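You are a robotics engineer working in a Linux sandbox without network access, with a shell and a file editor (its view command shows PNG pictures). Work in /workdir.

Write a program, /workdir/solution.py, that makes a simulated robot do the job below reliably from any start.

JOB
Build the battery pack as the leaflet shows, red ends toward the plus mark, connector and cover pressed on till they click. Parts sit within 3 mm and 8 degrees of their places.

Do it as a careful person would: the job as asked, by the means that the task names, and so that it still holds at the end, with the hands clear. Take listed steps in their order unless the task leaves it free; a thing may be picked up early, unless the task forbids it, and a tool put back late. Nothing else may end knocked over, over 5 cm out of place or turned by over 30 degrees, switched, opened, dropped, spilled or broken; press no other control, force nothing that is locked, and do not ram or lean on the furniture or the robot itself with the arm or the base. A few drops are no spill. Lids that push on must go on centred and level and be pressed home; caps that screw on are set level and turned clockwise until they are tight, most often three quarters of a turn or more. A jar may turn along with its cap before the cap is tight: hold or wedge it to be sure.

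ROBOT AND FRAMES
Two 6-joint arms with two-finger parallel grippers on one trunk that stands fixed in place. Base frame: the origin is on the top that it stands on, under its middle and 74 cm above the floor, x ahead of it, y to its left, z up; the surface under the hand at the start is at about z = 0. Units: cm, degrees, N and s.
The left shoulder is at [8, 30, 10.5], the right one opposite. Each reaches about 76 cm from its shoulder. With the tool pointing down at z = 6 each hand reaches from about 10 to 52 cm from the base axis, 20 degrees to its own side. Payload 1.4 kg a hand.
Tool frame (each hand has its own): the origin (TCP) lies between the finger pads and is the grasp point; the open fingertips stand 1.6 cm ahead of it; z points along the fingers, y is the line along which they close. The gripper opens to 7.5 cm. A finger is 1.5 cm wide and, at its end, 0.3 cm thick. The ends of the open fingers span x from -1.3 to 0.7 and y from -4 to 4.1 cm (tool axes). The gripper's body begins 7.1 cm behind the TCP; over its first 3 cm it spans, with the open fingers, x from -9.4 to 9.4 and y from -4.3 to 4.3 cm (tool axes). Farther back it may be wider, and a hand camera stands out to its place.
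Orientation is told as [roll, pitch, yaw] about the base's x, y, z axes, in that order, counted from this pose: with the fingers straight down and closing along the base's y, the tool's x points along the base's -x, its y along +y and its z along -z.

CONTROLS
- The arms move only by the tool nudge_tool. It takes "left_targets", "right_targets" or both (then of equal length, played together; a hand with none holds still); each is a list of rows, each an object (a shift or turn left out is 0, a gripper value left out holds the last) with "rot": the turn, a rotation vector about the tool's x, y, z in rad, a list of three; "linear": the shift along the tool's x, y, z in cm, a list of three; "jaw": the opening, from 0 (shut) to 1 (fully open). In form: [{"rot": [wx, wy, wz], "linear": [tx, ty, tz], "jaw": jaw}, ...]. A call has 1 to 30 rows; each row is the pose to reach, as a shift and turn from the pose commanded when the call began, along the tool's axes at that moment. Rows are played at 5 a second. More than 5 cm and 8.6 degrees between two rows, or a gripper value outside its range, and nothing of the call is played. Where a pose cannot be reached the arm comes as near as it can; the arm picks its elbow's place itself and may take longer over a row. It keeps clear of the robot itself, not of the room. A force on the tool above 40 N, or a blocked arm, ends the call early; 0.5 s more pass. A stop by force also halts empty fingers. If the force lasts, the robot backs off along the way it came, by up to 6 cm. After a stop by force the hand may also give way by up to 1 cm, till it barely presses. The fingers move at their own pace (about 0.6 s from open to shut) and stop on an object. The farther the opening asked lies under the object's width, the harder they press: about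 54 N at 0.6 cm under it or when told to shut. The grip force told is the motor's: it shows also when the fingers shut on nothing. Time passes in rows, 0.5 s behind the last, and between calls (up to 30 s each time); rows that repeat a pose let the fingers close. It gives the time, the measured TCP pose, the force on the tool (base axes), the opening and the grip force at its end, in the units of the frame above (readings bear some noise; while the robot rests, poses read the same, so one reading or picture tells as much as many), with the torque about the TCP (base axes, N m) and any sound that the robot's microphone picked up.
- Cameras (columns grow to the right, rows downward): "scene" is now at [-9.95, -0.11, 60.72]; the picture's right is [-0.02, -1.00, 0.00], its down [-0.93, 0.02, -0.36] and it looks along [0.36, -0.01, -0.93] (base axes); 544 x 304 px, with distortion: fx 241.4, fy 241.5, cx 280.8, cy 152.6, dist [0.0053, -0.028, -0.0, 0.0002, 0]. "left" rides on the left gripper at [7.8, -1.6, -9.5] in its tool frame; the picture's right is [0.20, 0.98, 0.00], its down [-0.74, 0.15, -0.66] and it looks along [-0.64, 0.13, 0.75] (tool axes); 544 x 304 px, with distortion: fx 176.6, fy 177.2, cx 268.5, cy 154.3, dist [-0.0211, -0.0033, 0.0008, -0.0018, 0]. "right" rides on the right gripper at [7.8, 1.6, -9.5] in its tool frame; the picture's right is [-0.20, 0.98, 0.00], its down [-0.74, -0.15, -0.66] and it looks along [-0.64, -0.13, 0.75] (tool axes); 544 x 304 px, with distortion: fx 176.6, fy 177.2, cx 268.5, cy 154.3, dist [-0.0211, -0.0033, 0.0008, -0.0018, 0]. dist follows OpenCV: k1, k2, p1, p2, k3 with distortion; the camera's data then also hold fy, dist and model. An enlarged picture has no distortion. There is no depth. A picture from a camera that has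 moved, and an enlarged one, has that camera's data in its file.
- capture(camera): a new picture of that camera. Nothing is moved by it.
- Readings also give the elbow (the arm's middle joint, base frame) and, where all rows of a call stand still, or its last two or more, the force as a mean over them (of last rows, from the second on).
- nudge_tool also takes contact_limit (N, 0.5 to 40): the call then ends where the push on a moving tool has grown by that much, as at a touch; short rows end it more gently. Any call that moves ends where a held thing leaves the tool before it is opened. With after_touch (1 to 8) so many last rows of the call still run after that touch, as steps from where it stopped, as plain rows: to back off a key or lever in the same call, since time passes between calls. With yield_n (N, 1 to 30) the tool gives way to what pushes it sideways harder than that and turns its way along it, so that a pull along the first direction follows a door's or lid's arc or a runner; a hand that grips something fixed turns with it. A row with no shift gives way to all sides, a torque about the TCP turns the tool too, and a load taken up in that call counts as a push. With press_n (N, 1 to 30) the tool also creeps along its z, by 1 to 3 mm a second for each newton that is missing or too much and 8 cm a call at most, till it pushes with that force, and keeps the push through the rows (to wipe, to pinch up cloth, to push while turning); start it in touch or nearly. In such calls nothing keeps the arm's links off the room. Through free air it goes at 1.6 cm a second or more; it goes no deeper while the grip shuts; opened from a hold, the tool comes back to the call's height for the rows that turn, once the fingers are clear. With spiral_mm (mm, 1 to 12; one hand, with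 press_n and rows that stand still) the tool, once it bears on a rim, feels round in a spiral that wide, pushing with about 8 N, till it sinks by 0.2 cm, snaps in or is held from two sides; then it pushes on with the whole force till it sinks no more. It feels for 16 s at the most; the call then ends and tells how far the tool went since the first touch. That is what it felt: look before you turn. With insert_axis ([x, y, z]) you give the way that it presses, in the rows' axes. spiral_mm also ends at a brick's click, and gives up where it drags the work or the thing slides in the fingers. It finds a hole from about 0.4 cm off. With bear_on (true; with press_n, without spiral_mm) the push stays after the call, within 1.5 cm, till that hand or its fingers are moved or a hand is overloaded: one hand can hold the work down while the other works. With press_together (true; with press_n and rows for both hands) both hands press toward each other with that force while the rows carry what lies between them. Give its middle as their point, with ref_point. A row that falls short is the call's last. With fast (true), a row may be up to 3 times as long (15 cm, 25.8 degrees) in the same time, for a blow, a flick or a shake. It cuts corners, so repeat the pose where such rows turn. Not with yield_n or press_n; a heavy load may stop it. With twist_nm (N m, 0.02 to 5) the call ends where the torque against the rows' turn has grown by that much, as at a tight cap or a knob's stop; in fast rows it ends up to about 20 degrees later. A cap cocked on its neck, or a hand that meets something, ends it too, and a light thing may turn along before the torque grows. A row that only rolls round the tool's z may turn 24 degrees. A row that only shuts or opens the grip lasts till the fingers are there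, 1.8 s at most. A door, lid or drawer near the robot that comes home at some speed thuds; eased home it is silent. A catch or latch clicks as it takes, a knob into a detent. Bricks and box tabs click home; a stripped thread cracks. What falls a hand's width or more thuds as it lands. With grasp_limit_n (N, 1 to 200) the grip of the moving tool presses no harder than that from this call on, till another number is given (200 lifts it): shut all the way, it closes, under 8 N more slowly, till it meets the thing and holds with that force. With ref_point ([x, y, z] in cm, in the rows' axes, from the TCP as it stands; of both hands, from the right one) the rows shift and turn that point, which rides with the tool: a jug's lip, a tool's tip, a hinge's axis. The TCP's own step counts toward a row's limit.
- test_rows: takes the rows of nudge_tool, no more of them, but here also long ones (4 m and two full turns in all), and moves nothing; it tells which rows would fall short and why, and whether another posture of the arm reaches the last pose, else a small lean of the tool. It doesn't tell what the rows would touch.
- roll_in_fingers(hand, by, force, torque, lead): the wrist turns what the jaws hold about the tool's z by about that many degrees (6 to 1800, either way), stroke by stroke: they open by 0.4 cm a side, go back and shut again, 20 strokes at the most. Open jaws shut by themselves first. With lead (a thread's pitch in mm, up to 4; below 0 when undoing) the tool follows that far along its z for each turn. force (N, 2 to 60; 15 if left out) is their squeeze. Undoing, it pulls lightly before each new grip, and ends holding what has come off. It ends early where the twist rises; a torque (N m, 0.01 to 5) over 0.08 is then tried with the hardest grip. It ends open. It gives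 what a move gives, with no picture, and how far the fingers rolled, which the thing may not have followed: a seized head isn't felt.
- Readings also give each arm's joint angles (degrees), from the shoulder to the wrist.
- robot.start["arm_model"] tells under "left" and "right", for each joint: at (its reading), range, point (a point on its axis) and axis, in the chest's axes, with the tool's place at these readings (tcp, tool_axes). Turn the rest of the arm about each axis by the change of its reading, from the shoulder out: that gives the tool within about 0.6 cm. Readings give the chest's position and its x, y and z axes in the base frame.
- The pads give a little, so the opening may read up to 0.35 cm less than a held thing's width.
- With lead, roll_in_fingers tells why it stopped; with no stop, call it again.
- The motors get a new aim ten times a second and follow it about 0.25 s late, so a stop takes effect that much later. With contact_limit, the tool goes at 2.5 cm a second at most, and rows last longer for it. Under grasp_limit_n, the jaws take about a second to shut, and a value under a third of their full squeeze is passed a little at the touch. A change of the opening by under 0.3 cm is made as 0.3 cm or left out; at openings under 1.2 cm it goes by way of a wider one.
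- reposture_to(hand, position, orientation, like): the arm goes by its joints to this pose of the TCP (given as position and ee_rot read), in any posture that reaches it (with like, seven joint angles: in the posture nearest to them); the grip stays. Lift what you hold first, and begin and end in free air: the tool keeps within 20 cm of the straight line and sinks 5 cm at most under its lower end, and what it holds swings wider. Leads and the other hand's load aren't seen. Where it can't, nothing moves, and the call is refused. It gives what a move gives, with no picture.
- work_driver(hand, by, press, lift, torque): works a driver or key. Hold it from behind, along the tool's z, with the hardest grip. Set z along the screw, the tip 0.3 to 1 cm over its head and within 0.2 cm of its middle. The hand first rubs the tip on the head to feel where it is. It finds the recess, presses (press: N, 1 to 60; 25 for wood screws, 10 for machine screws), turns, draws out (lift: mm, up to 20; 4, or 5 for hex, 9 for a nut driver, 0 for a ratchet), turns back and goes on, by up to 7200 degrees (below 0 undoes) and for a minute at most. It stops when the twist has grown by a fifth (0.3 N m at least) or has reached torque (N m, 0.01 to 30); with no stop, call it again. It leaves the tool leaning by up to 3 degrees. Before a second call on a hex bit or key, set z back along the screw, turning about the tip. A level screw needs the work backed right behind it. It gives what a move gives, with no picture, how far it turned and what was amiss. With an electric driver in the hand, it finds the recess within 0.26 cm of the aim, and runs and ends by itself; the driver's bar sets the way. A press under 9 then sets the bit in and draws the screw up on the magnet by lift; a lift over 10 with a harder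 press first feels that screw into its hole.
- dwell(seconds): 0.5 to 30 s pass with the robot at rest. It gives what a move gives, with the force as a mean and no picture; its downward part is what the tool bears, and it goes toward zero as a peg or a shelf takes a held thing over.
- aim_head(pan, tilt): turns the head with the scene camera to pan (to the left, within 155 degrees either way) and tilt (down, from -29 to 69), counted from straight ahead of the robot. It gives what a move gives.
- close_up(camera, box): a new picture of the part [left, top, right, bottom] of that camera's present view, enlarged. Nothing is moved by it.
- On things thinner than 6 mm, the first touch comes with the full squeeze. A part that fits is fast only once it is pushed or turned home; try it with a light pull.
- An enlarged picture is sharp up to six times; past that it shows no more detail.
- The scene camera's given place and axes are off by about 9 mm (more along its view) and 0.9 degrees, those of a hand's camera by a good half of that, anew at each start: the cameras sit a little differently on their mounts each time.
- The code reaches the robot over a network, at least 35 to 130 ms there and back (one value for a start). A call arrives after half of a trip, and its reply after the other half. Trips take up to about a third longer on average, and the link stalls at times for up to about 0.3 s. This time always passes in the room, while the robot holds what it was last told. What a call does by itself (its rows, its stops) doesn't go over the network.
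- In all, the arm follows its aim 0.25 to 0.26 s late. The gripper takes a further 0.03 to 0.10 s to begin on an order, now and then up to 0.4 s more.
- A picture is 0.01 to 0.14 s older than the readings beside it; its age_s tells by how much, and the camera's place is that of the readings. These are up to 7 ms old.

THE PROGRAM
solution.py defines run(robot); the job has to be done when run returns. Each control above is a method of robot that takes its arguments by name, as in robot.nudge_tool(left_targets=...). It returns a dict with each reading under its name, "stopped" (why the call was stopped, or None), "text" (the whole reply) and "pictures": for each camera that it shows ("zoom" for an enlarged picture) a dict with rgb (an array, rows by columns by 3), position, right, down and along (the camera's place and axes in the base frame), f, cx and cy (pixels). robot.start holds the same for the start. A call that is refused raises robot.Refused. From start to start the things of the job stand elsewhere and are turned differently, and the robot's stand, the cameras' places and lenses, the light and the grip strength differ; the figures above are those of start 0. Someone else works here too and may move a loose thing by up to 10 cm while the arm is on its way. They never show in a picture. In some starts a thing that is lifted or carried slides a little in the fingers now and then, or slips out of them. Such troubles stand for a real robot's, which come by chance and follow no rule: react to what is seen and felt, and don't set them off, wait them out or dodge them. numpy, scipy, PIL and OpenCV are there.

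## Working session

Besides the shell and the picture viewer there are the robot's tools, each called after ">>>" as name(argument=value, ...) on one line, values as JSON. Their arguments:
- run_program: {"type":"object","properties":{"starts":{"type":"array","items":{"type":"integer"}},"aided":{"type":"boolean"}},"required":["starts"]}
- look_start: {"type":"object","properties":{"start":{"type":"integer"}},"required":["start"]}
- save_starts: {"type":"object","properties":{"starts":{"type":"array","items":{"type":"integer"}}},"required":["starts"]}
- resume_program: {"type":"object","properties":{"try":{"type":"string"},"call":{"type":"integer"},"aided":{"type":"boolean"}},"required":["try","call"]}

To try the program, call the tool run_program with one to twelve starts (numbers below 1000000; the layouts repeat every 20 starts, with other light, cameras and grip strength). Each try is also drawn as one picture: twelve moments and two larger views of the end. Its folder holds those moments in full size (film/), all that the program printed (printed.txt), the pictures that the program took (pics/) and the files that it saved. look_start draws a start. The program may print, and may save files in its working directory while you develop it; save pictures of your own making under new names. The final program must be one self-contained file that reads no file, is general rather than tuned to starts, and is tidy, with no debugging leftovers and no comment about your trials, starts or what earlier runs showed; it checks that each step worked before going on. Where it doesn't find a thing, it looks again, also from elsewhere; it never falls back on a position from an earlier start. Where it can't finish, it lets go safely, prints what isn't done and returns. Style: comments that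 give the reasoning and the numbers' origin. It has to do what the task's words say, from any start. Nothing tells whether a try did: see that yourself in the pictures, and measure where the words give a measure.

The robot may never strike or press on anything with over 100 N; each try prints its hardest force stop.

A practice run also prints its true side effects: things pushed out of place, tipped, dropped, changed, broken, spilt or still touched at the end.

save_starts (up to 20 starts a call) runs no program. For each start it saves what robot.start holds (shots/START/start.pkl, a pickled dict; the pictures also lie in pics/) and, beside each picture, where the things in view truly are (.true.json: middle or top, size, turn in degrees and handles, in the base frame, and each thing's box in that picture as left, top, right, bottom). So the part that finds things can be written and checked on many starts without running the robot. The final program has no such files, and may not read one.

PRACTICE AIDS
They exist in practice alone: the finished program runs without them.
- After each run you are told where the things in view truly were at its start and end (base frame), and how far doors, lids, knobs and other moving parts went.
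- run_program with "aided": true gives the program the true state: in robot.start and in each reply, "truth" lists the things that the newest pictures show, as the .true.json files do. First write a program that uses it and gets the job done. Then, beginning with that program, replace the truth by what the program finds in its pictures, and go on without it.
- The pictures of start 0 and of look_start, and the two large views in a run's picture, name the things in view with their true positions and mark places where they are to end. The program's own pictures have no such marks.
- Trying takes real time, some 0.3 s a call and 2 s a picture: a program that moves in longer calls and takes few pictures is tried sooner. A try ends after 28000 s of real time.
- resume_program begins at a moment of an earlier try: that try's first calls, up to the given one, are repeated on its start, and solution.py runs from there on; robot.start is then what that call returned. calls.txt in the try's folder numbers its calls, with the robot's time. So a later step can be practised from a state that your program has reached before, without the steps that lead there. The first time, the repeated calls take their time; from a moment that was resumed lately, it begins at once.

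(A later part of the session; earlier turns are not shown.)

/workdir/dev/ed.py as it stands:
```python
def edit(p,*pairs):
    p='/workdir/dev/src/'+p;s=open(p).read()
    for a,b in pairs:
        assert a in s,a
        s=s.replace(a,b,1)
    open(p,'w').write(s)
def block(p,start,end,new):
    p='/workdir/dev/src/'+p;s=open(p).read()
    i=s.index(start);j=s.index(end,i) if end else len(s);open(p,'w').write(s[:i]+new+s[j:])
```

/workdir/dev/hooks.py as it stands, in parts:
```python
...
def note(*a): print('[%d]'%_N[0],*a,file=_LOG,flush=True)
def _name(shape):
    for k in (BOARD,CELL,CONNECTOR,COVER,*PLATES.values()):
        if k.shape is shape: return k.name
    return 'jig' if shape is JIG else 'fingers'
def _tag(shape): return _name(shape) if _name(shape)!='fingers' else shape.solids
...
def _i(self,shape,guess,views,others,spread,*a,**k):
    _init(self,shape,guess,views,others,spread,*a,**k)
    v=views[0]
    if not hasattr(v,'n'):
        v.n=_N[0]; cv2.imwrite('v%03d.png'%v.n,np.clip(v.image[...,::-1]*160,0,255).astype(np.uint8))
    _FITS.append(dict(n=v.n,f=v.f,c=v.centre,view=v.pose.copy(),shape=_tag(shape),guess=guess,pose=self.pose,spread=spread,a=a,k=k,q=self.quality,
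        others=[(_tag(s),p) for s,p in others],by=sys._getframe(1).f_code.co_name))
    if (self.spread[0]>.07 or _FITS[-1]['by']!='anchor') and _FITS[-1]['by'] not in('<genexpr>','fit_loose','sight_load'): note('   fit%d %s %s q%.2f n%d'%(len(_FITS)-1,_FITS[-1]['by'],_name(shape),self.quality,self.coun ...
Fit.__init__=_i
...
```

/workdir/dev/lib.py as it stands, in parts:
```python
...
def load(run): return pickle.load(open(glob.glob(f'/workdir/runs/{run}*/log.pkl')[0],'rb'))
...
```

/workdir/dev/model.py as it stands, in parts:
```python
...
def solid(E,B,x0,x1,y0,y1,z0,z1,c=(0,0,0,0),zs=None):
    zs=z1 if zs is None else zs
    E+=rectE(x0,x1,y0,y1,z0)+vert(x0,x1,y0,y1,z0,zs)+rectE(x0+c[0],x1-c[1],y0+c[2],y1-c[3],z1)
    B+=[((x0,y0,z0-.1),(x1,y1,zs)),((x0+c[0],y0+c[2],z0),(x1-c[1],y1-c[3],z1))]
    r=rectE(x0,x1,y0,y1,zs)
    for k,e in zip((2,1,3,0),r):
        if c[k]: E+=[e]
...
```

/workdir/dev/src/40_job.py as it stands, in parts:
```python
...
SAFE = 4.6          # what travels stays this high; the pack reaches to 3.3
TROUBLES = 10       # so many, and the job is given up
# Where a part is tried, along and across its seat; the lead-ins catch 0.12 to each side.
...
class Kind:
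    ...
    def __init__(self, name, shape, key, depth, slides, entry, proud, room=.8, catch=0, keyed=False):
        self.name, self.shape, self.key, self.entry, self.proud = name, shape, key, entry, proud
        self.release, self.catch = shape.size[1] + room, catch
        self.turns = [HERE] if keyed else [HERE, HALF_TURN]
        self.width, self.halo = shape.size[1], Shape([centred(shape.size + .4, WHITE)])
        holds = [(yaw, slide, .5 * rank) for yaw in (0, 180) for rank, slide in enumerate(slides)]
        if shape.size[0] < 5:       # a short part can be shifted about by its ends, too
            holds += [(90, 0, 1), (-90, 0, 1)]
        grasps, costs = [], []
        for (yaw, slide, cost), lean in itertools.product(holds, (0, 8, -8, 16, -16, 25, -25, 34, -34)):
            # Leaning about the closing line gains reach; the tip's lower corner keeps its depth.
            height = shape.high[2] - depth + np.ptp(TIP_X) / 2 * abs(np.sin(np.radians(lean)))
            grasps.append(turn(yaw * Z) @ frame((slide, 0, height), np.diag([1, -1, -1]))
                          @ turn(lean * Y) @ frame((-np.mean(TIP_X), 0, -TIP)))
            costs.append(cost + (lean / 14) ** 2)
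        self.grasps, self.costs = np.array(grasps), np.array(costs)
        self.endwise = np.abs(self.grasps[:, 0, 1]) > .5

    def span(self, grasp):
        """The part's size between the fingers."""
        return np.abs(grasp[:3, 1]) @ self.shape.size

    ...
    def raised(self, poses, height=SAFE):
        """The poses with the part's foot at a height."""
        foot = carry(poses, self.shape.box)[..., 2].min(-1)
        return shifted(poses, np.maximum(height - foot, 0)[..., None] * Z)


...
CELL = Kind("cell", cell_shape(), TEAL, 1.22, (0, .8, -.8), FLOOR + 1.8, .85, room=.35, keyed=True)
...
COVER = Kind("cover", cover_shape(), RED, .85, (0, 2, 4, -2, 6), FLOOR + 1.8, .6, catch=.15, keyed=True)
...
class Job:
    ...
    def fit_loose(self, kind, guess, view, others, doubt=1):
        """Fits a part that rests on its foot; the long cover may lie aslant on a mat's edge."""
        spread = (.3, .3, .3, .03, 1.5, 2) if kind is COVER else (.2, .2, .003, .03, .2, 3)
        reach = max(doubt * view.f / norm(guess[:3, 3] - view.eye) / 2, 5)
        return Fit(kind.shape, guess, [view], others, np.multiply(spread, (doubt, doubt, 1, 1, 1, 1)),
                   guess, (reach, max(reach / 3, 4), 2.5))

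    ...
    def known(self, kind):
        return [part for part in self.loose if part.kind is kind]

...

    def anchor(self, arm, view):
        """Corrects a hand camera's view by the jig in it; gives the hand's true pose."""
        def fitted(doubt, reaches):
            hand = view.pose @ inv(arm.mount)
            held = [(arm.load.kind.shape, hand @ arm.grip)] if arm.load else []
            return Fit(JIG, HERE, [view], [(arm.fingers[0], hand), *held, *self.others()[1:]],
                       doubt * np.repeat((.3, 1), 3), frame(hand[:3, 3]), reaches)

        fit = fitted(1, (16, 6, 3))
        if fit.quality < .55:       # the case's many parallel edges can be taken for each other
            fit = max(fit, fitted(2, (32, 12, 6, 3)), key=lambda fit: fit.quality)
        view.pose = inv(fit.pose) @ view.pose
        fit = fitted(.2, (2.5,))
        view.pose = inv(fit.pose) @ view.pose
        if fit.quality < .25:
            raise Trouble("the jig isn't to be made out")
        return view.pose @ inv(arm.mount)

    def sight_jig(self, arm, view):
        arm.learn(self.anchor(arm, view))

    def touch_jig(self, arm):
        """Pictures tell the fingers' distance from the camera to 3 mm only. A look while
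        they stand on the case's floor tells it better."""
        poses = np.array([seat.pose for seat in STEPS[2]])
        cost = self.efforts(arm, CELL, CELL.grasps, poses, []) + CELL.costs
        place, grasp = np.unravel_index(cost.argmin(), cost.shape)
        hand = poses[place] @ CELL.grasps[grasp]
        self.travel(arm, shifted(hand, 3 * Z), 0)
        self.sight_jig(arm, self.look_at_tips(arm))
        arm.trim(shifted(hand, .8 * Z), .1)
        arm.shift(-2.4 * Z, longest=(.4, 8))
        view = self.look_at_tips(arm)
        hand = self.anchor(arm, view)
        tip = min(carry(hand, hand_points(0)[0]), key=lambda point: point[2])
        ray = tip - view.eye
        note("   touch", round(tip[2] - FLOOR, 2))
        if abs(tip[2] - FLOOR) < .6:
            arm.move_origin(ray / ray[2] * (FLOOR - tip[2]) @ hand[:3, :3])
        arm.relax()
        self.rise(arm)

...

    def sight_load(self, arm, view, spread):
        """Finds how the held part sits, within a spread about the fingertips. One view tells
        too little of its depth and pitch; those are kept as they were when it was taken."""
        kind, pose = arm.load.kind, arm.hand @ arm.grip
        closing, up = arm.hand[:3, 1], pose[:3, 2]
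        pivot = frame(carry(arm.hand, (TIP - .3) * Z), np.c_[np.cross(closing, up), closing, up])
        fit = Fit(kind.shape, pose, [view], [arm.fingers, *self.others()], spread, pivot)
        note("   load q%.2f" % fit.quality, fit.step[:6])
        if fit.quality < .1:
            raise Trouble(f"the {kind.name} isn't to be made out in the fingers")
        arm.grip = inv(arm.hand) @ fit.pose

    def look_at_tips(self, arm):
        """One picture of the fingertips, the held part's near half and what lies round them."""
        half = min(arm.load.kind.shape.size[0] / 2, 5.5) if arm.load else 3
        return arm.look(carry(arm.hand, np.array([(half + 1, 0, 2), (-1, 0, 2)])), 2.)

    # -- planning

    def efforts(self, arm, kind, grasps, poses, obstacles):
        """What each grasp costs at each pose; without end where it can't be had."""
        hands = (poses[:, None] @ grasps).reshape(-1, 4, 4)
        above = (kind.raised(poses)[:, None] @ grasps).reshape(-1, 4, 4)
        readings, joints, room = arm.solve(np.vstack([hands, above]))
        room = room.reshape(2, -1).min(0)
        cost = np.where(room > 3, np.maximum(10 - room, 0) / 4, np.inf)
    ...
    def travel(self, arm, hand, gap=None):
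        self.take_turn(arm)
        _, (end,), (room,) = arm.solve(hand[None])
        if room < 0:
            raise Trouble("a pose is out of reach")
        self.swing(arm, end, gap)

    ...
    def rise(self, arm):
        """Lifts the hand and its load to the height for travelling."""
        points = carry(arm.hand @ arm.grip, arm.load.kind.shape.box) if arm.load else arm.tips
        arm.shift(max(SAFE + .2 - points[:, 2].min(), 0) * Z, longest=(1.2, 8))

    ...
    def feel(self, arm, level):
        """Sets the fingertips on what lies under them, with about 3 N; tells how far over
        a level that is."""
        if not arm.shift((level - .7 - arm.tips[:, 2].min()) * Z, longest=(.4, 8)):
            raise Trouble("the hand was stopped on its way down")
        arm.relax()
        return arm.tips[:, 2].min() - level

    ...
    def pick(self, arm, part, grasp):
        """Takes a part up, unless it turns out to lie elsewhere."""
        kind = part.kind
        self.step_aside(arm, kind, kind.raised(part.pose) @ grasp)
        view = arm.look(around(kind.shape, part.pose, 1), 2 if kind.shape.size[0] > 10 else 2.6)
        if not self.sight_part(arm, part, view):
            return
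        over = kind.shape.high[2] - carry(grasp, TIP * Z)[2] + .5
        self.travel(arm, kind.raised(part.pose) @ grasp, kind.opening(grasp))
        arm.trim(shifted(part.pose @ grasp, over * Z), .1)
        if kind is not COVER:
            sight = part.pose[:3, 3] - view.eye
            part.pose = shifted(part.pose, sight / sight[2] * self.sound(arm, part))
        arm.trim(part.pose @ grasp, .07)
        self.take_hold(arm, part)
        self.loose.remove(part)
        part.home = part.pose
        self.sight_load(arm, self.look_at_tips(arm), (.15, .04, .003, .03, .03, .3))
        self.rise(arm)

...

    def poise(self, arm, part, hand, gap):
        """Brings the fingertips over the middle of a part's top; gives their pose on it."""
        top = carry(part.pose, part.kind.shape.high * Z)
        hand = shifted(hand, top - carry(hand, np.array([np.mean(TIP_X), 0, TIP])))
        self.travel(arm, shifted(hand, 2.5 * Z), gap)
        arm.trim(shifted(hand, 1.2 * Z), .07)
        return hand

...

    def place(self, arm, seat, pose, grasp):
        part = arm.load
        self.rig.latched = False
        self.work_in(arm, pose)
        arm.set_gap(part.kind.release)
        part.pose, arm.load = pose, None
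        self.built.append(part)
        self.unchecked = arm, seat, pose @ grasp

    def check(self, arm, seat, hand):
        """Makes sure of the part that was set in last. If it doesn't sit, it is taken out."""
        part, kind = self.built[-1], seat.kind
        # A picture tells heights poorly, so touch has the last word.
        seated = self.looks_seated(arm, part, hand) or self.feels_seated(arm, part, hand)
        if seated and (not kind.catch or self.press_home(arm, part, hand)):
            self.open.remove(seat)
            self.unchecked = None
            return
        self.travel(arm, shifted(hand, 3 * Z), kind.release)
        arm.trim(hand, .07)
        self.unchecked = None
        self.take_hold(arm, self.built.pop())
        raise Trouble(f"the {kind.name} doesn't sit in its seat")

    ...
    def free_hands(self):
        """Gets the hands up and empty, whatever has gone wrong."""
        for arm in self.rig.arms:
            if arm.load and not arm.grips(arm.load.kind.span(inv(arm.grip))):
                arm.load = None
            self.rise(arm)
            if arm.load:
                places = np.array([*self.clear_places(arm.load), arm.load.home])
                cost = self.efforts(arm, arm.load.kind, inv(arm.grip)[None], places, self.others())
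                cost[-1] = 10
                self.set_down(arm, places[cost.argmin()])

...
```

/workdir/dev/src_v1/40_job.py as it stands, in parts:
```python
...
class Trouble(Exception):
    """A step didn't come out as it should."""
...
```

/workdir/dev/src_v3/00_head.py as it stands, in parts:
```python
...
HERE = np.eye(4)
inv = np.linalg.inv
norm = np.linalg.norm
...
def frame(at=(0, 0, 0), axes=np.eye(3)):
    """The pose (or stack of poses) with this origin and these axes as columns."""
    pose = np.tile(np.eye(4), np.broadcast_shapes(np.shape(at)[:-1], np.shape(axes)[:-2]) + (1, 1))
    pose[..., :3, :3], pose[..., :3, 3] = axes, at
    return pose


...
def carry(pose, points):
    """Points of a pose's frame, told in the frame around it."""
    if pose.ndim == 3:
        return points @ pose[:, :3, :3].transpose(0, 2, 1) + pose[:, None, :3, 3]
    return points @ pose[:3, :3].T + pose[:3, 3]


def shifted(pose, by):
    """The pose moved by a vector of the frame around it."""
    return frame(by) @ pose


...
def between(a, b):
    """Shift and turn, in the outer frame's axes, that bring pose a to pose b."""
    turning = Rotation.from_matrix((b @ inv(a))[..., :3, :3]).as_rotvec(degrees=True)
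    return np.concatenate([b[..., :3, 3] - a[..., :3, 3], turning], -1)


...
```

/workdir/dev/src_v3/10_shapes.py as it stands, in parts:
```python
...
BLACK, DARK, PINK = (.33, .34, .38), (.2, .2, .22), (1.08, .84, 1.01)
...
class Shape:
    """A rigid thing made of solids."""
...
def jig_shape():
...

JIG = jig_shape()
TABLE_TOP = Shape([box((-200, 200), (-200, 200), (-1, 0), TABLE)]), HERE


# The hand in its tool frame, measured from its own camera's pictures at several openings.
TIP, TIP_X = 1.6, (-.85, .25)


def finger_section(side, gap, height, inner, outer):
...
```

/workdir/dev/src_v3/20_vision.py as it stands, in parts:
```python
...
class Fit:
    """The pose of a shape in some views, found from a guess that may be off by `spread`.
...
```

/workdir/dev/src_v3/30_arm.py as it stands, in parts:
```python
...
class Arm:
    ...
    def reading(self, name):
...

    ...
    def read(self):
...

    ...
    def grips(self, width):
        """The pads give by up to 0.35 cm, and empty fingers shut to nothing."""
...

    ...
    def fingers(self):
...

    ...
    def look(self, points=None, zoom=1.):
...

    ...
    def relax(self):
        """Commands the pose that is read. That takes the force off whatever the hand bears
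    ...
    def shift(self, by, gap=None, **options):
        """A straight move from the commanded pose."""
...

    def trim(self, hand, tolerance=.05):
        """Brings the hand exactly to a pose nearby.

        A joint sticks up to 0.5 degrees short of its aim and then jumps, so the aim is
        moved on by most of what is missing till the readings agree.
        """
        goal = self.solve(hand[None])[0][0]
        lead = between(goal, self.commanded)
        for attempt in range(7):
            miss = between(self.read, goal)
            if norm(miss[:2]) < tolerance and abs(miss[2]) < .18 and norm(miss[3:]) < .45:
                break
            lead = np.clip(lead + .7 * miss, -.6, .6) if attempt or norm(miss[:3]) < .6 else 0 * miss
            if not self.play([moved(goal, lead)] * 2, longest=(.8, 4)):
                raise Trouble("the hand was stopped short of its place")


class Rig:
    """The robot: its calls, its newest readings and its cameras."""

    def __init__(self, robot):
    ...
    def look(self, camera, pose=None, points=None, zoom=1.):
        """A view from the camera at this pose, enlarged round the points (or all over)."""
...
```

```bash
cd /workdir; cat > /tmp/e.py <<'E'
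exec(open('/workdir/dev/ed.py').read())
edit('10_shapes.py',
('''JIG = jig_shape()
''','''JIG = jig_shape()
CASE = Shape([solid for solid in JIG.solids if tuple(solid.colour) == BLACK])
BED = Shape([solid for solid in JIG.solids if solid not in CASE.solids])
'''),
('''TIP, TIP_X = 1.6, (-.85, .25)
''','''TIP, TIP_X = 1.6, (-.85, .25)
TIP_MIDDLE = np.array([np.mean(TIP_X), 0, TIP])
'''))
edit('40_job.py',
('TROUBLES = 10 ','TROUBLES = 16 '),
('@ frame((-np.mean(TIP_X), 0, -TIP)))','@ frame(-TIP_MIDDLE))'),
)
block('40_job.py','    def anchor(self, arm, view):','        if fit.quality < .25:','''    def anchor(self, arm, view):
        """Corrects a hand camera's view by the jig in it; gives the hand's true pose."""
        shape, sway, others = JIG, np.repeat((.3, 1), 3), self.others()[1:]
        if any(part and part.kind is COVER for part in (arm.load, *self.built)):
            # The cover's edges look like the case's, and the strip left to see tells little.
            shape, sway, others = BED, .4 * sway, [(CASE, HERE), *others]

        def fitted(doubt, reaches):
            hand = view.pose @ inv(arm.mount)
            held = [(arm.load.kind.shape, hand @ arm.grip)] if arm.load else []
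            return Fit(shape, HERE, [view], [(arm.fingers[0], hand), *held, *others],
                       doubt * sway, frame(hand[:3, 3]), reaches)

        fit = fitted(1, (16, 6, 3))
        if fit.quality < .55:       # the case's many parallel edges can be taken for each other
            fit = max(fit, fitted(2, (32, 12, 6, 3)), key=lambda fit: fit.quality)
        view.pose = inv(fit.pose) @ view.pose
        fit = fitted(.2, (2.5,))
        view.pose = inv(fit.pose) @ view.pose
''')
block('40_job.py','    def sight_load(self, arm, view, spread):','    def look_at_tips','''    def sight_load(self, arm, view, first=False):
        """Finds how the held part sits in the fingers. One view tells too little of its depth
        and pitch; those are kept as they were when it was taken. Between the pads it can only
        slide along, so a later look moves it across only if that fits much better."""
        kind, pose = arm.load.kind, arm.hand @ arm.grip
        closing, up = arm.hand[:3, 1], pose[:3, 2]
        pivot = frame(carry(arm.hand, (TIP - .3) * Z), np.c_[np.cross(closing, up), closing, up])
        free, slid = (Fit(kind.shape, pose, [view], [arm.fingers, *self.others()], spread, pivot)
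                      for spread in ((.15, .04, .003, .03, .03, .3), (.2, .002, .003, .02, .02, .02)))
        fit = free if first or free.quality > slid.quality + .2 else slid
        note("   load q%.2f" % fit.quality, fit.step[:6], "FREE" * (fit is free and not first))
        if fit.quality < .1:
            raise Trouble(f"the {kind.name} isn't to be made out in the fingers")
        arm.grip = inv(arm.hand) @ fit.pose

    def still_there(self, arm, part):
        """A last look from right over a part: someone else may have moved it meanwhile."""
        view = self.look_at_tips(arm, part.kind)
        fit = self.fit_loose(part.kind, part.pose, view, [arm.fingers, *self.others(part)])
        note("   last %s q%.2f n%d" % (part.kind.name, fit.quality, fit.count), between(part.pose, fit.pose))
        return fit.quality > .1

''')
block('40_job.py','    def look_at_tips','    # -- planning','''    def look_at_tips(self, arm, kind=CELL):
        """One picture of the fingertips, a part's near half and what lies round them."""
        half = min(kind.shape.size[0] / 2, 5.5)
        return arm.look(carry(arm.hand, np.array([(half + 1, 0, 2), (-1, 0, 2)])), 2.)

''')
edit('40_job.py',
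('''        if kind is not COVER:
            sight =''','''        if not self.still_there(arm, part):
            return self.rise(arm)
        if kind is not COVER:
            sight ='''),
('self.sight_load(arm, self.look_at_tips(arm), (.15, .04, .003, .03, .03, .3))','self.sight_load(arm, self.look_at_tips(arm, kind), first=True)'),
('''            view = self.look_at_tips(arm)
            self.sight_jig(arm, view)
            self.sight_load(arm, view, (.2, .002, .003, .02, .02, .02))''','''            view = self.look_at_tips(arm, kind)
            self.sight_jig(arm, view)
            self.sight_load(arm, view)'''),
('''            if arm.load and not arm.grips(arm.load.kind.span(inv(arm.grip))):
                arm.load = None
''',''),
)
block('40_job.py','    def poise(self, arm, part, hand, gap):','    def place(','''    def poise(self, part, gap):
        """Brings fingertips over the middle of a part's top; gives the arm and the hand's
        pose on it. The arm at work and its present posture are the best known."""
        kind = part.kind
        touches = shifted(kind.grasps, kind.shape.high * Z - carry(kind.grasps, TIP_MIDDLE[None])[:, 0])
        cost = np.array([self.efforts(arm, kind, touches, part.pose[None], [])[0] + kind.costs
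                         + 5 * (arm is not self.busy)
                         + norm(between(arm.hand, part.pose @ touches)[:, 3:], axis=1) / 30
                         for arm in self.rig.arms])
        a, t = np.unravel_index(cost.argmin(), cost.shape)
        arm, hand = self.rig.arms[a], part.pose @ touches[t]
        self.travel(arm, kind.raised(part.pose) @ touches[t], gap)
        self.sight_jig(arm, self.look_at_tips(arm, kind))
        arm.trim(shifted(hand, 1.2 * Z), .07)
        return arm, hand

    def feels_seated(self, part):
        """With one end on a wall, a part's middle stands 0.45 cm too high."""
        arm, hand = self.poise(part, 0)
        over = self.feel(arm, carry(part.pose, part.kind.shape.high * Z)[2])
        note("   felt", round(over, 2))
        self.rise(arm)
        return abs(over - part.kind.catch) < .3

    def press_home(self, part):
        """Presses on the part's middle; true once its catch is heard. Through a grip the
        bending wrist would prise it up again, and on a single point it would tip; so the
        fingertips stand on it, a little apart."""
        arm, hand = self.poise(part, .4 * part.kind.width)
        for _ in range(16):
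            # Catches take at 24 N at the most; the robot stops itself at 40 N.
            if self.rig.latched or arm.reading("wrist_force")[2] > 30:
                break
            drift = np.clip(between(hand, arm.hand)[:3], -.2, .2) * (1, 1, 0)
            arm.shift(-.7 * Z - drift, longest=(.25, 8))
            note("   press", between(hand, arm.hand), arm.reading("wrist_force"))
        arm.relax()
        self.rise(arm)
        return self.rig.latched

''')
edit('40_job.py',('self.feels_seated(arm, part, hand)','self.feels_seated(part)'),('self.press_home(arm, part, hand)','self.press_home(part)'))
edit('30_arm.py',
('''            if reply["stopped"] or short and (str(len(batch)) in re.findall(r"\\d+", short[1])
                                              or "would meet" in short[2]):
                self.relax()
                return False
            self.commanded = batch[-1]
        return True
''','''            stopped = reply["stopped"] or short and (
                str(len(batch)) in re.findall(r"\\d+", short[1]) or "would meet" in short[2])
            self.commanded = batch[-1]
            if stopped:
                self.relax()
            if self.load and gap is None and not self.grips(self.load.kind.span(inv(self.grip))):
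                name, self.load = self.load.kind.name, None
                raise Trouble(f"the {name} has slipped out of the fingers")
            if stopped:
                return False
        return True
'''),
('''                raise Trouble("the hand was stopped short of its place")
''','''                raise Trouble("the hand was stopped short of its place")
        note("   trimmed", between(self.read, goal)) if norm(between(self.read, goal)[:3]) > .25 else 0
        if norm(between(self.read, goal)[:3]) > .5:
            self.relax()
            raise Trouble("something holds the hand off its place")
'''))
E
python3 /tmp/e.py; sed -i "s/return 'jig' if shape is JIG else 'fingers'/return 'jig' if shape is JIG or shape is BED else 'fingers'/; s/(self.spread\[0\]>.07 or _FITS\[-1\]\['by'\]!='anchor')/(self.spread[0]>.07 or _FITS[-1]['by']!='fitted')/" dev/hooks.py; grep -n "fitted" dev/hooks.py | cut -c1-120; sed -i 's/^CASE={/LAYOUT=CASE_AT={/; s/CASE\[/CASE_AT[/g' dev/lib.py; ./mk.sh
```

```text
30:    if (self.spread[0]>.07 or _FITS[-1]['by']!='fitted') and _FITS[-1]['by'] not in('<genexpr>','fit_loose','sight_lo
```

>>> run_program(starts=[46,47,44,66,72,58,61,62,64,65,67,68], aided=true)

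```text
start 46: the program ran to its end; ended at 657 s after 483 calls; force stops 0; side effects: none; picture: runs/042_start46/film.png
truly, at the start (base frame, cm): battery cell middle [25.9, 27.5, 1.5], turned 90.0 degrees; battery cell middle [25.9, 22.9, 1.5], turned 90.0 degrees; battery cell middle [25.9, 18.3, 1.5], turned 90.0 degrees; battery cell middle [25.9, 13.7, 1.5], turned 90.0 degrees; battery cell middle [25.9, 9.1, 1.5], turned 90.0 degrees; battery cell middle [25.9, 4.5, 1.5], turned 90.0 degrees; blue contact plate middle [25.9, -11.9, 1.4], turned -90.0 degrees; white contact plate middle [25.9, -1.5, 1.4], turned -90.0 degrees; white contact plate middle [25.9, -17.1, 1.4], turned -90.0 degrees; red contact plate middle [25.9, -6.7, 1.4], turned -90.0 degrees; protection board middle [42.8, -21.6, 0.9], turned -32.0 degrees; battery connector middle [32.9, -23.0, 0.8], turned -138.0 degrees; battery cover middle [47.7, 19.5, 0.6], turned -81.0 degrees; lid hinge middle [38.9, 41.0, 1.4], turned 0.0 degrees; coin cell middle [31.4, 38.0, 1.0], turned -90.0 degrees; port board middle [31.4, 43.5, 1.3], turned -90.0 degrees
truly, at the end (base frame, cm): battery cell middle [36.9, 5.0, 2.1], turned 0.0 degrees; battery connector middle [38.3, -7.3, 2.0], turned 90.0 degrees; battery cover middle [38.3, 5.0, 2.8], turned -90.0 degrees; memory stick middle [24.6, 55.0, 1.0], turned -90.0 degrees; memory stick middle [24.6, 44.8, 1.0], turned -90.0 degrees; radio card middle [31.4, 50.0, 1.0], turned -90.0 degrees; processor middle [31.4, 56.8, 1.0], turned 0.0 degrees; port board middle [31.4, 43.5, 1.3], turned -90.0 degrees; coin cell middle [31.4, 38.0, 1.0], turned -90.0 degrees; speaker middle [38.9, 52.3, 1.4], turned -90.0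 degrees; speaker middle [38.9, 57.5, 1.4], turned -90.0 degrees; lid hinge middle [38.9, 46.0, 1.4], turned 0.0 degrees; lid hinge middle [38.9, 41.0, 1.4], turned 0.0 degrees; flat battery middle [47.4, 51.0, 1.3], turned -90.0 degrees
The pack is built.

start 47: the program ran to its end; ended at 642 s after 477 calls; force stops 0; side effects: none; picture: runs/042_start47/film.png
truly, at the start (base frame, cm): battery cell middle [25.9, 12.5, 1.5], turned 90.0 degrees; battery cell middle [25.9, 7.9, 1.5], turned 90.0 degrees; battery cell middle [25.9, 3.3, 1.5], turned 90.0 degrees; battery cell middle [25.9, -1.3, 1.5], turned 90.0 degrees; battery cell middle [25.9, -5.9, 1.5], turned 90.0 degrees; battery cell middle [25.9, -10.5, 1.5], turned 90.0 degrees; blue contact plate middle [25.9, -26.9, 1.4], turned -90.0 degrees; white contact plate middle [25.9, -16.5, 1.4], turned -90.0 degrees; white contact plate middle [25.9, -32.1, 1.4], turned -90.0 degrees; red contact plate middle [25.9, -21.7, 1.4], turned -90.0 degrees; protection board middle [40.0, -38.7, 0.9], turned 41.0 degrees; battery connector middle [17.6, -11.9, 0.8], turned -51.0 degrees; battery cover middle [46.9, 5.7, 0.6], turned -80.0 degrees; lid hinge middle [38.9, 31.0, 1.4], turned 0.0 degrees; lid hinge middle [38.9, 26.0, 1.4], turned 0.0 degrees; speaker middle [38.9, 37.3, 1.4], turned -90.0 degrees
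truly, at the end (base frame, cm): battery connector middle [38.3, -22.3, 2.0], turned -90.0 degrees; battery cover middle [38.3, -10.0, 2.8], turned -90.0 degrees; memory stick middle [24.6, 40.0, 1.0], turned -90.0 degrees; processor middle [31.4, 41.8, 1.0], turned 0.0 degrees; radio card middle [31.4, 35.0, 1.0], turned -90.0 degrees; memory stick middle [24.6, 29.8, 1.0], turned -90.0 degrees; speaker middle [38.9, 42.5, 1.4], turned -90.0 degrees; speaker middle [38.9, 37.3, 1.4], turned -90.0 degrees; port board middle [31.4, 28.5, 1.3], turned -90.0 degrees; lid hinge middle [38.9, 31.0, 1.4], turned 0.0 degrees; coin cell middle [31.4, 23.0, 1.0], turned -90.0 degrees; lid hinge middle [38.9, 26.0, 1.4], turned 0.0 degrees; flat battery middle [47.4, 36.0, 1.3], turned -90.0 degrees
The pack is built.

start 44: the program ran to its end; ended at 805 s after 560 calls; force stops 0; side effects: none; picture: runs/042_start44/film.png
truly, at the start (base frame, cm): battery cell middle [25.9, 22.5, 1.5], turned 90.0 degrees; battery cell middle [25.9, 17.9, 1.5], turned 90.0 degrees; battery cell middle [25.9, 13.3, 1.5], turned 90.0 degrees; battery cell middle [25.9, 8.7, 1.5], turned 90.0 degrees; battery cell middle [25.9, 4.1, 1.5], turned 90.0 degrees; battery cell middle [26.0, -2.7, 1.4], turned 91.0 degrees; blue contact plate middle [25.9, -16.9, 1.4], turned -90.0 degrees; white contact plate middle [25.9, -6.5, 1.4], turned -90.0 degrees; white contact plate middle [25.9, -22.1, 1.4], turned -90.0 degrees; red contact plate middle [25.9, -11.7, 1.4], turned -90.0 degrees; protection board middle [30.1, -30.4, 0.9], turned -137.0 degrees; battery connector middle [43.8, -20.3, 0.8], turned 152.0 degrees; battery cover middle [47.7, 15.3, 0.6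], turned -85.0 degrees; lid hinge middle [38.9, 36.0, 1.4], turned 0.0 degrees; coin cell middle [31.4, 33.0, 1.0], turned -90.0 degrees; lid hinge middle [38.9, 41.0, 1.4], turned 0.0 degrees
truly, at the end (base frame, cm): battery connector middle [38.3, -12.3, 2.0], turned 90.0 degrees; battery cover middle [38.3, 0.0, 2.8], turned -90.0 degrees; memory stick middle [24.6, 50.0, 1.0], turned -90.0 degrees; memory stick middle [24.6, 39.8, 1.0], turned -90.0 degrees; processor middle [31.4, 51.8, 1.0], turned 0.0 degrees; radio card middle [31.4, 45.0, 1.0], turned -90.0 degrees; port board middle [31.4, 38.5, 1.3], turned -90.0 degrees; speaker middle [38.9, 52.5, 1.4], turned -90.0 degrees; speaker middle [38.9, 47.3, 1.4], turned -90.0 degrees; coin cell middle [31.4, 33.0, 1.0], turned -90.0 degrees; lid hinge middle [38.9, 41.0, 1.4], turned 0.0 degrees; lid hinge middle [38.9, 36.0, 1.4], turned 0.0 degrees; flat battery middle [47.4, 46.0, 1.3], turned -90.0 degrees
The pack is built.

start 66: the program ran to its end; ended at 670 s after 490 calls; force stops 0; side effects: none; picture: runs/042_start66/film.png
truly, at the start (base frame, cm): battery cell middle [25.9, 27.5, 1.5], turned 90.0 degrees; battery cell middle [25.9, 22.9, 1.5], turned 90.0 degrees; battery cell middle [25.9, 18.3, 1.5], turned 90.0 degrees; battery cell middle [25.9, 13.7, 1.5], turned 90.0 degrees; battery cell middle [25.9, 9.1, 1.5], turned 90.0 degrees; battery cell middle [25.9, 4.5, 1.5], turned 90.0 degrees; blue contact plate middle [25.9, -11.9, 1.4], turned -90.0 degrees; white contact plate middle [25.9, -1.5, 1.4], turned -90.0 degrees; white contact plate middle [25.9, -17.1, 1.4], turned -90.0 degrees; red contact plate middle [25.9, -6.7, 1.4], turned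 -90.0 degrees; protection board middle [42.8, -21.6, 0.9], turned -32.0 degrees; battery connector middle [32.9, -23.0, 0.8], turned -138.0 degrees; battery cover middle [47.7, 19.5, 0.6], turned -81.0 degrees; lid hinge middle [38.9, 41.0, 1.4], turned 0.0 degrees; coin cell middle [31.4, 38.0, 1.0], turned -90.0 degrees; port board middle [31.4, 43.5, 1.3], turned -90.0 degrees
truly, at the end (base frame, cm): battery connector middle [38.3, -7.3, 2.0], turned 90.0 degrees; battery cover middle [38.3, 5.0, 2.8], turned -90.0 degrees; memory stick middle [24.6, 55.0, 1.0], turned -90.0 degrees; memory stick middle [24.6, 44.8, 1.0], turned -90.0 degrees; radio card middle [31.4, 50.0, 1.0], turned -90.0 degrees; processor middle [31.4, 56.8, 1.0], turned 0.0 degrees; port board middle [31.4, 43.5, 1.3], turned -90.0 degrees; coin cell middle [31.4, 38.0, 1.0], turned -90.0 degrees; speaker middle [38.9, 52.3, 1.4], turned -90.0 degrees; speaker middle [38.9, 57.5, 1.4], turned -90.0 degrees; lid hinge middle [38.9, 46.0, 1.4], turned 0.0 degrees; lid hinge middle [38.9, 41.0, 1.4], turned 0.0 degrees; flat battery middle [47.4, 51.0, 1.3], turned -90.0 degrees
The pack is built.

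start 72: the program ran to its end; ended at 1380 s after 704 calls; force stops 0; side effects: none; picture: runs/042_start72/film.png
truly, at the start (base frame, cm): battery cell middle [20.9, 22.5, 1.5], turned 90.0 degrees; battery cell middle [20.9, 17.9, 1.5], turned 90.0 degrees; battery cell middle [20.9, 13.3, 1.5], turned 90.0 degrees; battery cell middle [20.8, 8.7, 1.5], turned 90.0 degrees; battery cell middle [20.9, 4.1, 1.5], turned 90.0 degrees; battery cell middle [20.9, -0.5, 1.5], turned 90.0 degrees; blue contact plate middle [20.9, -16.9, 1.4], turned -90.0 degrees; white contact plate middle [20.9, -6.5, 1.4], turned -90.0 degrees; white contact plate middle [20.9, -22.1, 1.4], turned -90.0 degrees; red contact plate middle [20.9, -11.7, 1.4], turned -90.0 degrees; protection board middle [33.4, -23.6, 0.9], turned 29.0 degrees; battery connector middle [8.2, 2.0, 0.8], turned 35.0 degrees; battery cover middle [43.9, 9.0, 0.6], turned -90.0 degrees; lid hinge middle [33.9, 36.0, 1.4], turned 0.0 degrees; lid hinge middle [33.9, 41.0, 1.4], turned 0.0 degrees; coin cell middle [26.4, 33.0, 1.0], turned -90.0 degrees
truly, at the end (base frame, cm): battery cell middle [20.9, 22.5, 1.5], turned 90.0 degrees; battery cell middle [20.9, 17.9, 1.5], turned 90.0 degrees; battery cell middle [20.9, 13.3, 1.5], turned 90.0 degrees; battery cell middle [20.8, 8.7, 1.5], turned 90.0 degrees; battery cell middle [20.9, 4.1, 1.5], turned 90.0 degrees; battery cell middle [20.9, -0.5, 1.5], turned 90.0 degrees; blue contact plate middle [20.9, -16.9, 1.4], turned -90.0 degrees; white contact plate middle [20.9, -6.5, 1.4], turned -90.0 degrees; white contact plate middle [20.9, -22.1, 1.4], turned -90.0 degrees; red contact plate middle [20.9, -11.7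, 1.4], turned -90.0 degrees; protection board middle [35.7, 0.0, 2.1], turned 90.0 degrees; battery connector middle [8.2, 2.0, 0.8], turned 35.0 degrees; battery cover middle [43.9, 9.0, 0.6], turned -90.0 degrees; memory stick middle [19.6, 50.0, 1.0], turned -90.0 degrees; processor middle [26.4, 51.8, 1.0], turned 0.0 degrees; memory stick middle [19.6, 39.8, 1.0], turned -90.0 degrees
Trouble: the board has slipped out of the fingers.
Trouble: the fingers didn't close on the board.
Trouble: the fingers didn't close on the board.
Trouble: the fingers didn't close on the board.
Trouble: the board keeps turning up elsewhere.
Trouble: the fingers didn't close on the board.
Trouble: something holds the hand off its place.
Trouble: something holds the hand off its place.
Trouble: the fingers didn't close on the board.
Trouble: the fingers didn't close on the board.
Trouble: the fingers didn't close on the board.
Trouble: the fingers didn't close on the board.
Trouble: the fingers didn't close on the board.
Trouble: something holds the hand off its place.
Trouble: the fingers didn't close on the board.
Trouble: the fingers didn't close on the board.
Not done: board, blue plate, white plate, white plate, red plate, cell, cell, cell, cell, cell, cell, connector, cover

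start 58: the program ran to its end; ended at 715 s after 529 calls; force stops 0; side effects: none; picture: runs/042_start58/film.png
truly, at the start (base frame, cm): battery cell middle [25.9, 32.5, 1.5], turned 90.0 degrees; battery cell middle [25.9, 27.9, 1.5], turned 90.0 degrees; battery cell middle [26.4, 23.3, 1.5], turned 90.0 degrees; battery cell middle [25.9, 18.7, 1.5], turned 90.0 degrees; battery cell middle [25.9, 14.1, 1.5], turned 90.0 degrees; battery cell middle [26.0, 6.6, 1.4], turned 91.0 degrees; blue contact plate middle [25.9, -6.9, 1.4], turned -90.0 degrees; white contact plate middle [25.9, -12.1, 1.4], turned -90.0 degrees; protection board middle [28.6, -22.6, 0.9], turned -45.0 degrees; battery connector middle [18.2, -0.1, 0.8], turned 27.0 degrees; battery cover middle [46.3, 22.9, 0.6], turned -73.0 degrees; coin cell middle [31.4, 43.0, 1.0], turned -90.0 degrees; lid hinge middle [38.9, 46.0, 1.4], turned 0.0 degrees; port board middle [31.4, 48.5, 1.3], turned -90.0 degrees; lid hinge middle [38.9, 51.0, 1.4], turned 0.0 degrees; memory stick middle [24.6, 49.8, 1.0], turned -90.0 degrees
truly, at the end (base frame, cm): battery cell middle [39.0, 2.8, 2.1], turned 0.0 degrees; battery cell middle [39.1, 17.1, 2.1], turned -180.0 degrees; battery connector middle [38.3, -2.3, 2.0], turned -91.0 degrees; battery cover middle [38.3, 10.0, 2.8], turned -90.0 degrees; memory stick middle [24.6, 49.8, 1.0], turned -90.0 degrees; memory stick middle [24.6, 60.0, 1.0], turned -90.0 degrees; port board middle [31.4, 48.5, 1.3], turned -90.0 degrees; radio card middle [31.4, 55.0, 1.0], turned -90.0 degrees; coin cell middle [31.4, 43.0, 1.0], turned -90.0 degrees; processor middle [31.4, 61.8, 1.0], turned 0.0 degrees; lid hinge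 middle [38.9, 51.0, 1.4], turned 0.0 degrees; lid hinge middle [38.9, 46.0, 1.4], turned 0.0 degrees; speaker middle [38.9, 57.3, 1.4], turned -90.0 degrees; speaker middle [38.9, 62.5, 1.4], turned -90.0 degrees; flat battery middle [47.4, 56.0, 1.3], turned -90.0 degrees
Trouble: the white plate doesn't sit in its seat.
The pack is built.

start 61: the program ran to its end; ended at 775 s after 570 calls; force stops 0; side effects: none; picture: runs/042_start61/film.png
truly, at the start (base frame, cm): battery cell middle [25.9, 22.5, 1.5], turned 90.0 degrees; battery cell middle [25.9, 17.9, 1.5], turned 90.0 degrees; battery cell middle [25.9, 13.3, 1.5], turned 90.0 degrees; battery cell middle [25.9, 8.7, 1.5], turned 90.0 degrees; battery cell middle [25.9, 4.1, 1.5], turned 90.0 degrees; battery cell middle [25.9, -0.5, 1.5], turned 90.0 degrees; blue contact plate middle [25.9, -16.9, 1.4], turned -90.0 degrees; white contact plate middle [25.9, -6.5, 1.4], turned -90.0 degrees; white contact plate middle [25.9, -22.1, 1.4], turned -90.0 degrees; red contact plate middle [25.9, -11.7, 1.4], turned -90.0 degrees; protection board middle [43.1, -19.0, 0.9], turned -109.0 degrees; battery connector middle [43.5, 13.5, 0.8], turned -179.0 degrees; battery cover middle [50.0, 9.8, 0.6], turned -92.0 degrees; lid hinge middle [38.9, 36.0, 1.4], turned 0.0 degrees; coin cell middle [31.4, 33.0, 1.0], turned -90.0 degrees; lid hinge middle [38.9, 41.0, 1.4], turned 0.0 degrees
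truly, at the end (base frame, cm): battery connector middle [38.3, -12.3, 2.0], turned -90.0 degrees; battery cover middle [38.3, 0.0, 2.8], turned -89.0 degrees; memory stick middle [24.6, 50.0, 1.0], turned -90.0 degrees; processor middle [31.4, 51.8, 1.0], turned 0.0 degrees; memory stick middle [24.6, 39.8, 1.0], turned -90.0 degrees; radio card middle [31.4, 45.0, 1.0], turned -90.0 degrees; port board middle [31.4, 38.5, 1.3], turned -90.0 degrees; speaker middle [38.9, 52.5, 1.4], turned -90.0 degrees; speaker middle [38.9, 47.3, 1.4], turned -90.0 degrees; coin cell middle [31.4, 33.0, 1.0], turned -90.0 degrees; lid hinge middle [38.9, 41.0, 1.4], turned 0.0 degrees; lid hinge middle [38.9, 36.0, 1.4], turned 0.0 degrees; flat battery middle [47.4, 46.0, 1.3], turned -90.0 degrees
The pack is built.

start 62: the program ran to its end; ended at 883 s after 640 calls; force stops 0; side effects: none; picture: runs/042_start62/film.png
truly, at the start (base frame, cm): battery cell middle [25.9, 27.5, 1.5], turned 90.0 degrees; battery cell middle [25.9, 22.9, 1.5], turned 90.0 degrees; battery cell middle [25.9, 18.3, 1.5], turned 90.0 degrees; battery cell middle [25.9, 13.7, 1.5], turned 90.0 degrees; battery cell middle [25.9, 9.1, 1.5], turned 90.0 degrees; battery cell middle [26.2, 2.2, 1.4], turned 90.0 degrees; blue contact plate middle [25.9, -11.9, 1.4], turned -90.0 degrees; white contact plate middle [25.9, -17.1, 1.4], turned -90.0 degrees; protection board middle [37.7, -15.1, 0.9], turned 0.0 degrees; battery connector middle [51.6, -5.5, 0.8], turned -139.0 degrees; battery cover middle [48.5, 14.1, 0.6], turned -82.0 degrees; lid hinge middle [38.9, 41.0, 1.4], turned 0.0 degrees; coin cell middle [31.4, 38.0, 1.0], turned -90.0 degrees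; port board middle [31.4, 43.5, 1.3], turned -90.0 degrees; lid hinge middle [38.9, 46.0, 1.4], turned 0.0 degrees; radio card middle [31.4, 50.0, 1.0], turned -90.0 degrees
truly, at the end (base frame, cm): battery cell middle [36.7, 5.0, 2.1], turned 0.0 degrees; battery connector middle [38.3, -7.3, 2.0], turned 90.0 degrees; battery cover middle [38.3, 5.0, 2.8], turned -90.0 degrees; memory stick middle [24.6, 55.0, 1.0], turned -90.0 degrees; memory stick middle [24.6, 44.8, 1.0], turned -90.0 degrees; radio card middle [31.4, 50.0, 1.0], turned -90.0 degrees; processor middle [31.4, 56.8, 1.0], turned 0.0 degrees; port board middle [31.4, 43.5, 1.3], turned -90.0 degrees; coin cell middle [31.4, 38.0, 1.0], turned -90.0 degrees; speaker middle [38.9, 52.3, 1.4], turned -90.0 degrees; lid hinge middle [38.9, 46.0, 1.4], turned 0.0 degrees; speaker middle [38.9, 57.5, 1.4], turned -90.0 degrees; lid hinge middle [38.9, 41.0, 1.4], turned 0.0 degrees; flat battery middle [47.4, 51.0, 1.3], turned -90.0 degrees
The pack is built.

start 64: the program ran to its end; ended at 733 s after 535 calls; force stops 0; side effects: none; picture: runs/042_start64/film.png
truly, at the start (base frame, cm): battery cell middle [25.9, 22.5, 1.5], turned 90.0 degrees; battery cell middle [25.9, 17.9, 1.5], turned 90.0 degrees; battery cell middle [25.9, 13.3, 1.5], turned 90.0 degrees; battery cell middle [25.9, 8.7, 1.5], turned 90.0 degrees; battery cell middle [25.9, 4.1, 1.5], turned 90.0 degrees; battery cell middle [26.0, -2.7, 1.4], turned 91.0 degrees; blue contact plate middle [25.9, -16.9, 1.4], turned -90.0 degrees; white contact plate middle [25.9, -22.1, 1.4], turned -90.0 degrees; red contact plate middle [25.9, -11.7, 1.4], turned -90.0 degrees; protection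 board middle [30.1, -30.4, 0.9], turned -137.0 degrees; battery connector middle [43.8, -20.3, 0.8], turned 152.0 degrees; battery cover middle [47.7, 15.3, 0.6], turned -85.0 degrees; lid hinge middle [38.9, 36.0, 1.4], turned 0.0 degrees; coin cell middle [31.4, 33.0, 1.0], turned -90.0 degrees; lid hinge middle [38.9, 41.0, 1.4], turned 0.0 degrees; port board middle [31.4, 38.5, 1.3], turned -90.0 degrees
truly, at the end (base frame, cm): battery connector middle [38.3, -12.3, 2.0], turned 89.0 degrees; battery cover middle [38.3, 0.0, 2.8], turned -90.0 degrees; memory stick middle [24.6, 50.0, 1.0], turned -90.0 degrees; memory stick middle [24.6, 39.8, 1.0], turned -90.0 degrees; processor middle [31.4, 51.8, 1.0], turned 0.0 degrees; radio card middle [31.4, 45.0, 1.0], turned -90.0 degrees; port board middle [31.4, 38.5, 1.3], turned -90.0 degrees; speaker middle [38.9, 52.5, 1.4], turned -90.0 degrees; speaker middle [38.9, 47.3, 1.4], turned -90.0 degrees; coin cell middle [31.4, 33.0, 1.0], turned -90.0 degrees; lid hinge middle [38.9, 41.0, 1.4], turned 0.0 degrees; lid hinge middle [38.9, 36.0, 1.4], turned 0.0 degrees; flat battery middle [47.4, 46.0, 1.3], turned -90.0 degrees
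The pack is built.

start 65: the program ran to its end; ended at 688 s after 491 calls; force stops 0; side effects: none; picture: runs/042_start65/film.png
truly, at the start (base frame, cm): battery cell middle [25.9, 27.5, 1.5], turned 90.0 degrees; battery cell middle [25.9, 22.9, 1.5], turned 90.0 degrees; battery cell middle [25.9, 18.3, 1.5], turned 90.0 degrees; battery cell middle [25.9, 13.7, 1.5], turned 90.0 degrees; battery cell middle [25.9, 9.1, 1.5], turned 90.0 degrees; battery cell middle [25.5, 4.5, 1.5], turned 90.0 degrees; blue contact plate middle [25.9, -11.9, 1.4], turned -90.0 degrees; white contact plate middle [25.9, -17.1, 1.4], turned -90.0 degrees; protection board middle [42.7, -18.4, 0.9], turned 102.0 degrees; battery connector middle [35.9, -18.4, 0.8], turned -87.0 degrees; battery cover middle [47.6, 18.2, 0.6], turned -85.0 degrees; lid hinge middle [38.9, 41.0, 1.4], turned 0.0 degrees; coin cell middle [31.4, 38.0, 1.0], turned -90.0 degrees; port board middle [31.4, 43.5, 1.3], turned -90.0 degrees; lid hinge middle [38.9, 46.0, 1.4], turned 0.0 degrees; memory stick middle [24.6, 44.8, 1.0], turned -90.0 degrees
truly, at the end (base frame, cm): battery cell middle [39.0, 5.0, 2.1], turned 0.0 degrees; battery cell middle [38.9, 12.0, 2.1], turned 180.0 degrees; battery connector middle [38.3, -7.3, 2.0], turned -91.0 degrees; battery cover middle [38.3, 5.0, 2.8], turned -90.0 degrees; memory stick middle [24.6, 55.0, 1.0], turned -90.0 degrees; memory stick middle [24.6, 44.8, 1.0], turned -90.0 degrees; radio card middle [31.4, 50.0, 1.0], turned -90.0 degrees; processor middle [31.4, 56.8, 1.0], turned 0.0 degrees; port board middle [31.4, 43.5, 1.3], turned -90.0 degrees; coin cell middle [31.4, 38.0, 1.0], turned -90.0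 degrees; speaker middle [38.9, 52.3, 1.4], turned -90.0 degrees; lid hinge middle [38.9, 46.0, 1.4], turned 0.0 degrees; speaker middle [38.9, 57.5, 1.4], turned -90.0 degrees; lid hinge middle [38.9, 41.0, 1.4], turned 0.0 degrees; flat battery middle [47.4, 51.0, 1.3], turned -90.0 degrees
The pack is built.

start 67: the program ran to its end; ended at 644 s after 455 calls; force stops 0; side effects: none; picture: runs/042_start67/film.png
truly, at the start (base frame, cm): battery cell middle [25.9, 12.5, 1.5], turned 90.0 degrees; battery cell middle [25.9, 7.9, 1.5], turned 90.0 degrees; battery cell middle [25.9, 3.3, 1.5], turned 90.0 degrees; battery cell middle [25.9, -1.3, 1.5], turned 90.0 degrees; battery cell middle [25.9, -5.9, 1.5], turned 90.0 degrees; battery cell middle [25.9, -10.5, 1.5], turned 90.0 degrees; blue contact plate middle [25.9, -26.9, 1.4], turned -90.0 degrees; white contact plate middle [25.9, -16.5, 1.4], turned -90.0 degrees; white contact plate middle [25.9, -32.1, 1.4], turned -90.0 degrees; red contact plate middle [25.9, -21.7, 1.4], turned -90.0 degrees; protection board middle [40.0, -38.7, 0.9], turned 41.0 degrees; battery connector middle [17.6, -11.9, 0.8], turned -51.0 degrees; battery cover middle [46.9, 5.7, 0.6], turned -80.0 degrees; lid hinge middle [38.9, 31.0, 1.4], turned 0.0 degrees; lid hinge middle [38.9, 26.0, 1.4], turned 0.0 degrees; speaker middle [38.9, 37.3, 1.4], turned -90.0 degrees
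truly, at the end (base frame, cm): battery connector middle [38.3, -22.3, 2.0], turned -90.0 degrees; battery cover middle [38.3, -10.0, 2.8], turned -90.0 degrees; memory stick middle [24.6, 40.0, 1.0], turned -90.0 degrees; processor middle [31.4, 41.8, 1.0], turned 0.0 degrees; radio card middle [31.4, 35.0, 1.0], turned -90.0 degrees; memory stick middle [24.6, 29.8, 1.0], turned -90.0 degrees; speaker middle [38.9, 42.5, 1.4], turned -90.0 degrees; speaker middle [38.9, 37.3, 1.4], turned -90.0 degrees; port board middle [31.4, 28.5, 1.3], turned -90.0 degrees; lid hinge middle [38.9, 31.0, 1.4], turned 0.0 degrees; coin cell middle [31.4, 23.0, 1.0], turned -90.0 degrees; lid hinge middle [38.9, 26.0, 1.4], turned 0.0 degrees; flat battery middle [47.4, 36.0, 1.3], turned -90.0 degrees
The pack is built.

start 68: the program ran to its end; ended at 702 s after 520 calls; force stops 0; side effects: none; picture: runs/042_start68/film.png
truly, at the start (base frame, cm): battery cell middle [25.9, 12.5, 1.5], turned 90.0 degrees; battery cell middle [25.9, 7.9, 1.5], turned 90.0 degrees; battery cell middle [25.9, 3.3, 1.5], turned 90.0 degrees; battery cell middle [25.9, -1.3, 1.5], turned 90.0 degrees; battery cell middle [25.9, -5.9, 1.5], turned 90.0 degrees; battery cell middle [25.9, -10.5, 1.5], turned 90.0 degrees; blue contact plate middle [25.9, -26.9, 1.4], turned -90.0 degrees; white contact plate middle [25.9, -16.5, 1.4], turned -90.0 degrees; white contact plate middle [25.9, -32.1, 1.4], turned -90.0 degrees; red contact plate middle [25.9, -21.7, 1.4], turned -90.0 degrees; protection board middle [31.6, -39.7, 0.9], turned 166.0 degrees; battery connector middle [51.6, -22.3, 0.8], turned -7.0 degrees; battery cover middle [48.0, -5.2, 0.6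], turned 82.0 degrees; lid hinge middle [38.9, 31.0, 1.4], turned 0.0 degrees; lid hinge middle [38.9, 26.0, 1.4], turned 0.0 degrees; speaker middle [38.9, 37.3, 1.4], turned -90.0 degrees
truly, at the end (base frame, cm): battery connector middle [38.3, -22.3, 2.0], turned 90.0 degrees; battery cover middle [38.3, -10.0, 2.8], turned -90.0 degrees; memory stick middle [24.6, 40.0, 1.0], turned -90.0 degrees; processor middle [31.4, 41.8, 1.0], turned 0.0 degrees; radio card middle [31.4, 35.0, 1.0], turned -90.0 degrees; memory stick middle [24.6, 29.8, 1.0], turned -90.0 degrees; speaker middle [38.9, 42.5, 1.4], turned -90.0 degrees; speaker middle [38.9, 37.3, 1.4], turned -90.0 degrees; port board middle [31.4, 28.5, 1.3], turned -90.0 degrees; lid hinge middle [38.9, 31.0, 1.4], turned 0.0 degrees; coin cell middle [31.4, 23.0, 1.0], turned -90.0 degrees; lid hinge middle [38.9, 26.0, 1.4], turned 0.0 degrees; flat battery middle [47.4, 36.0, 1.3], turned -90.0 degrees
Trouble: the cover has slipped out of the fingers.
The pack is built.
```

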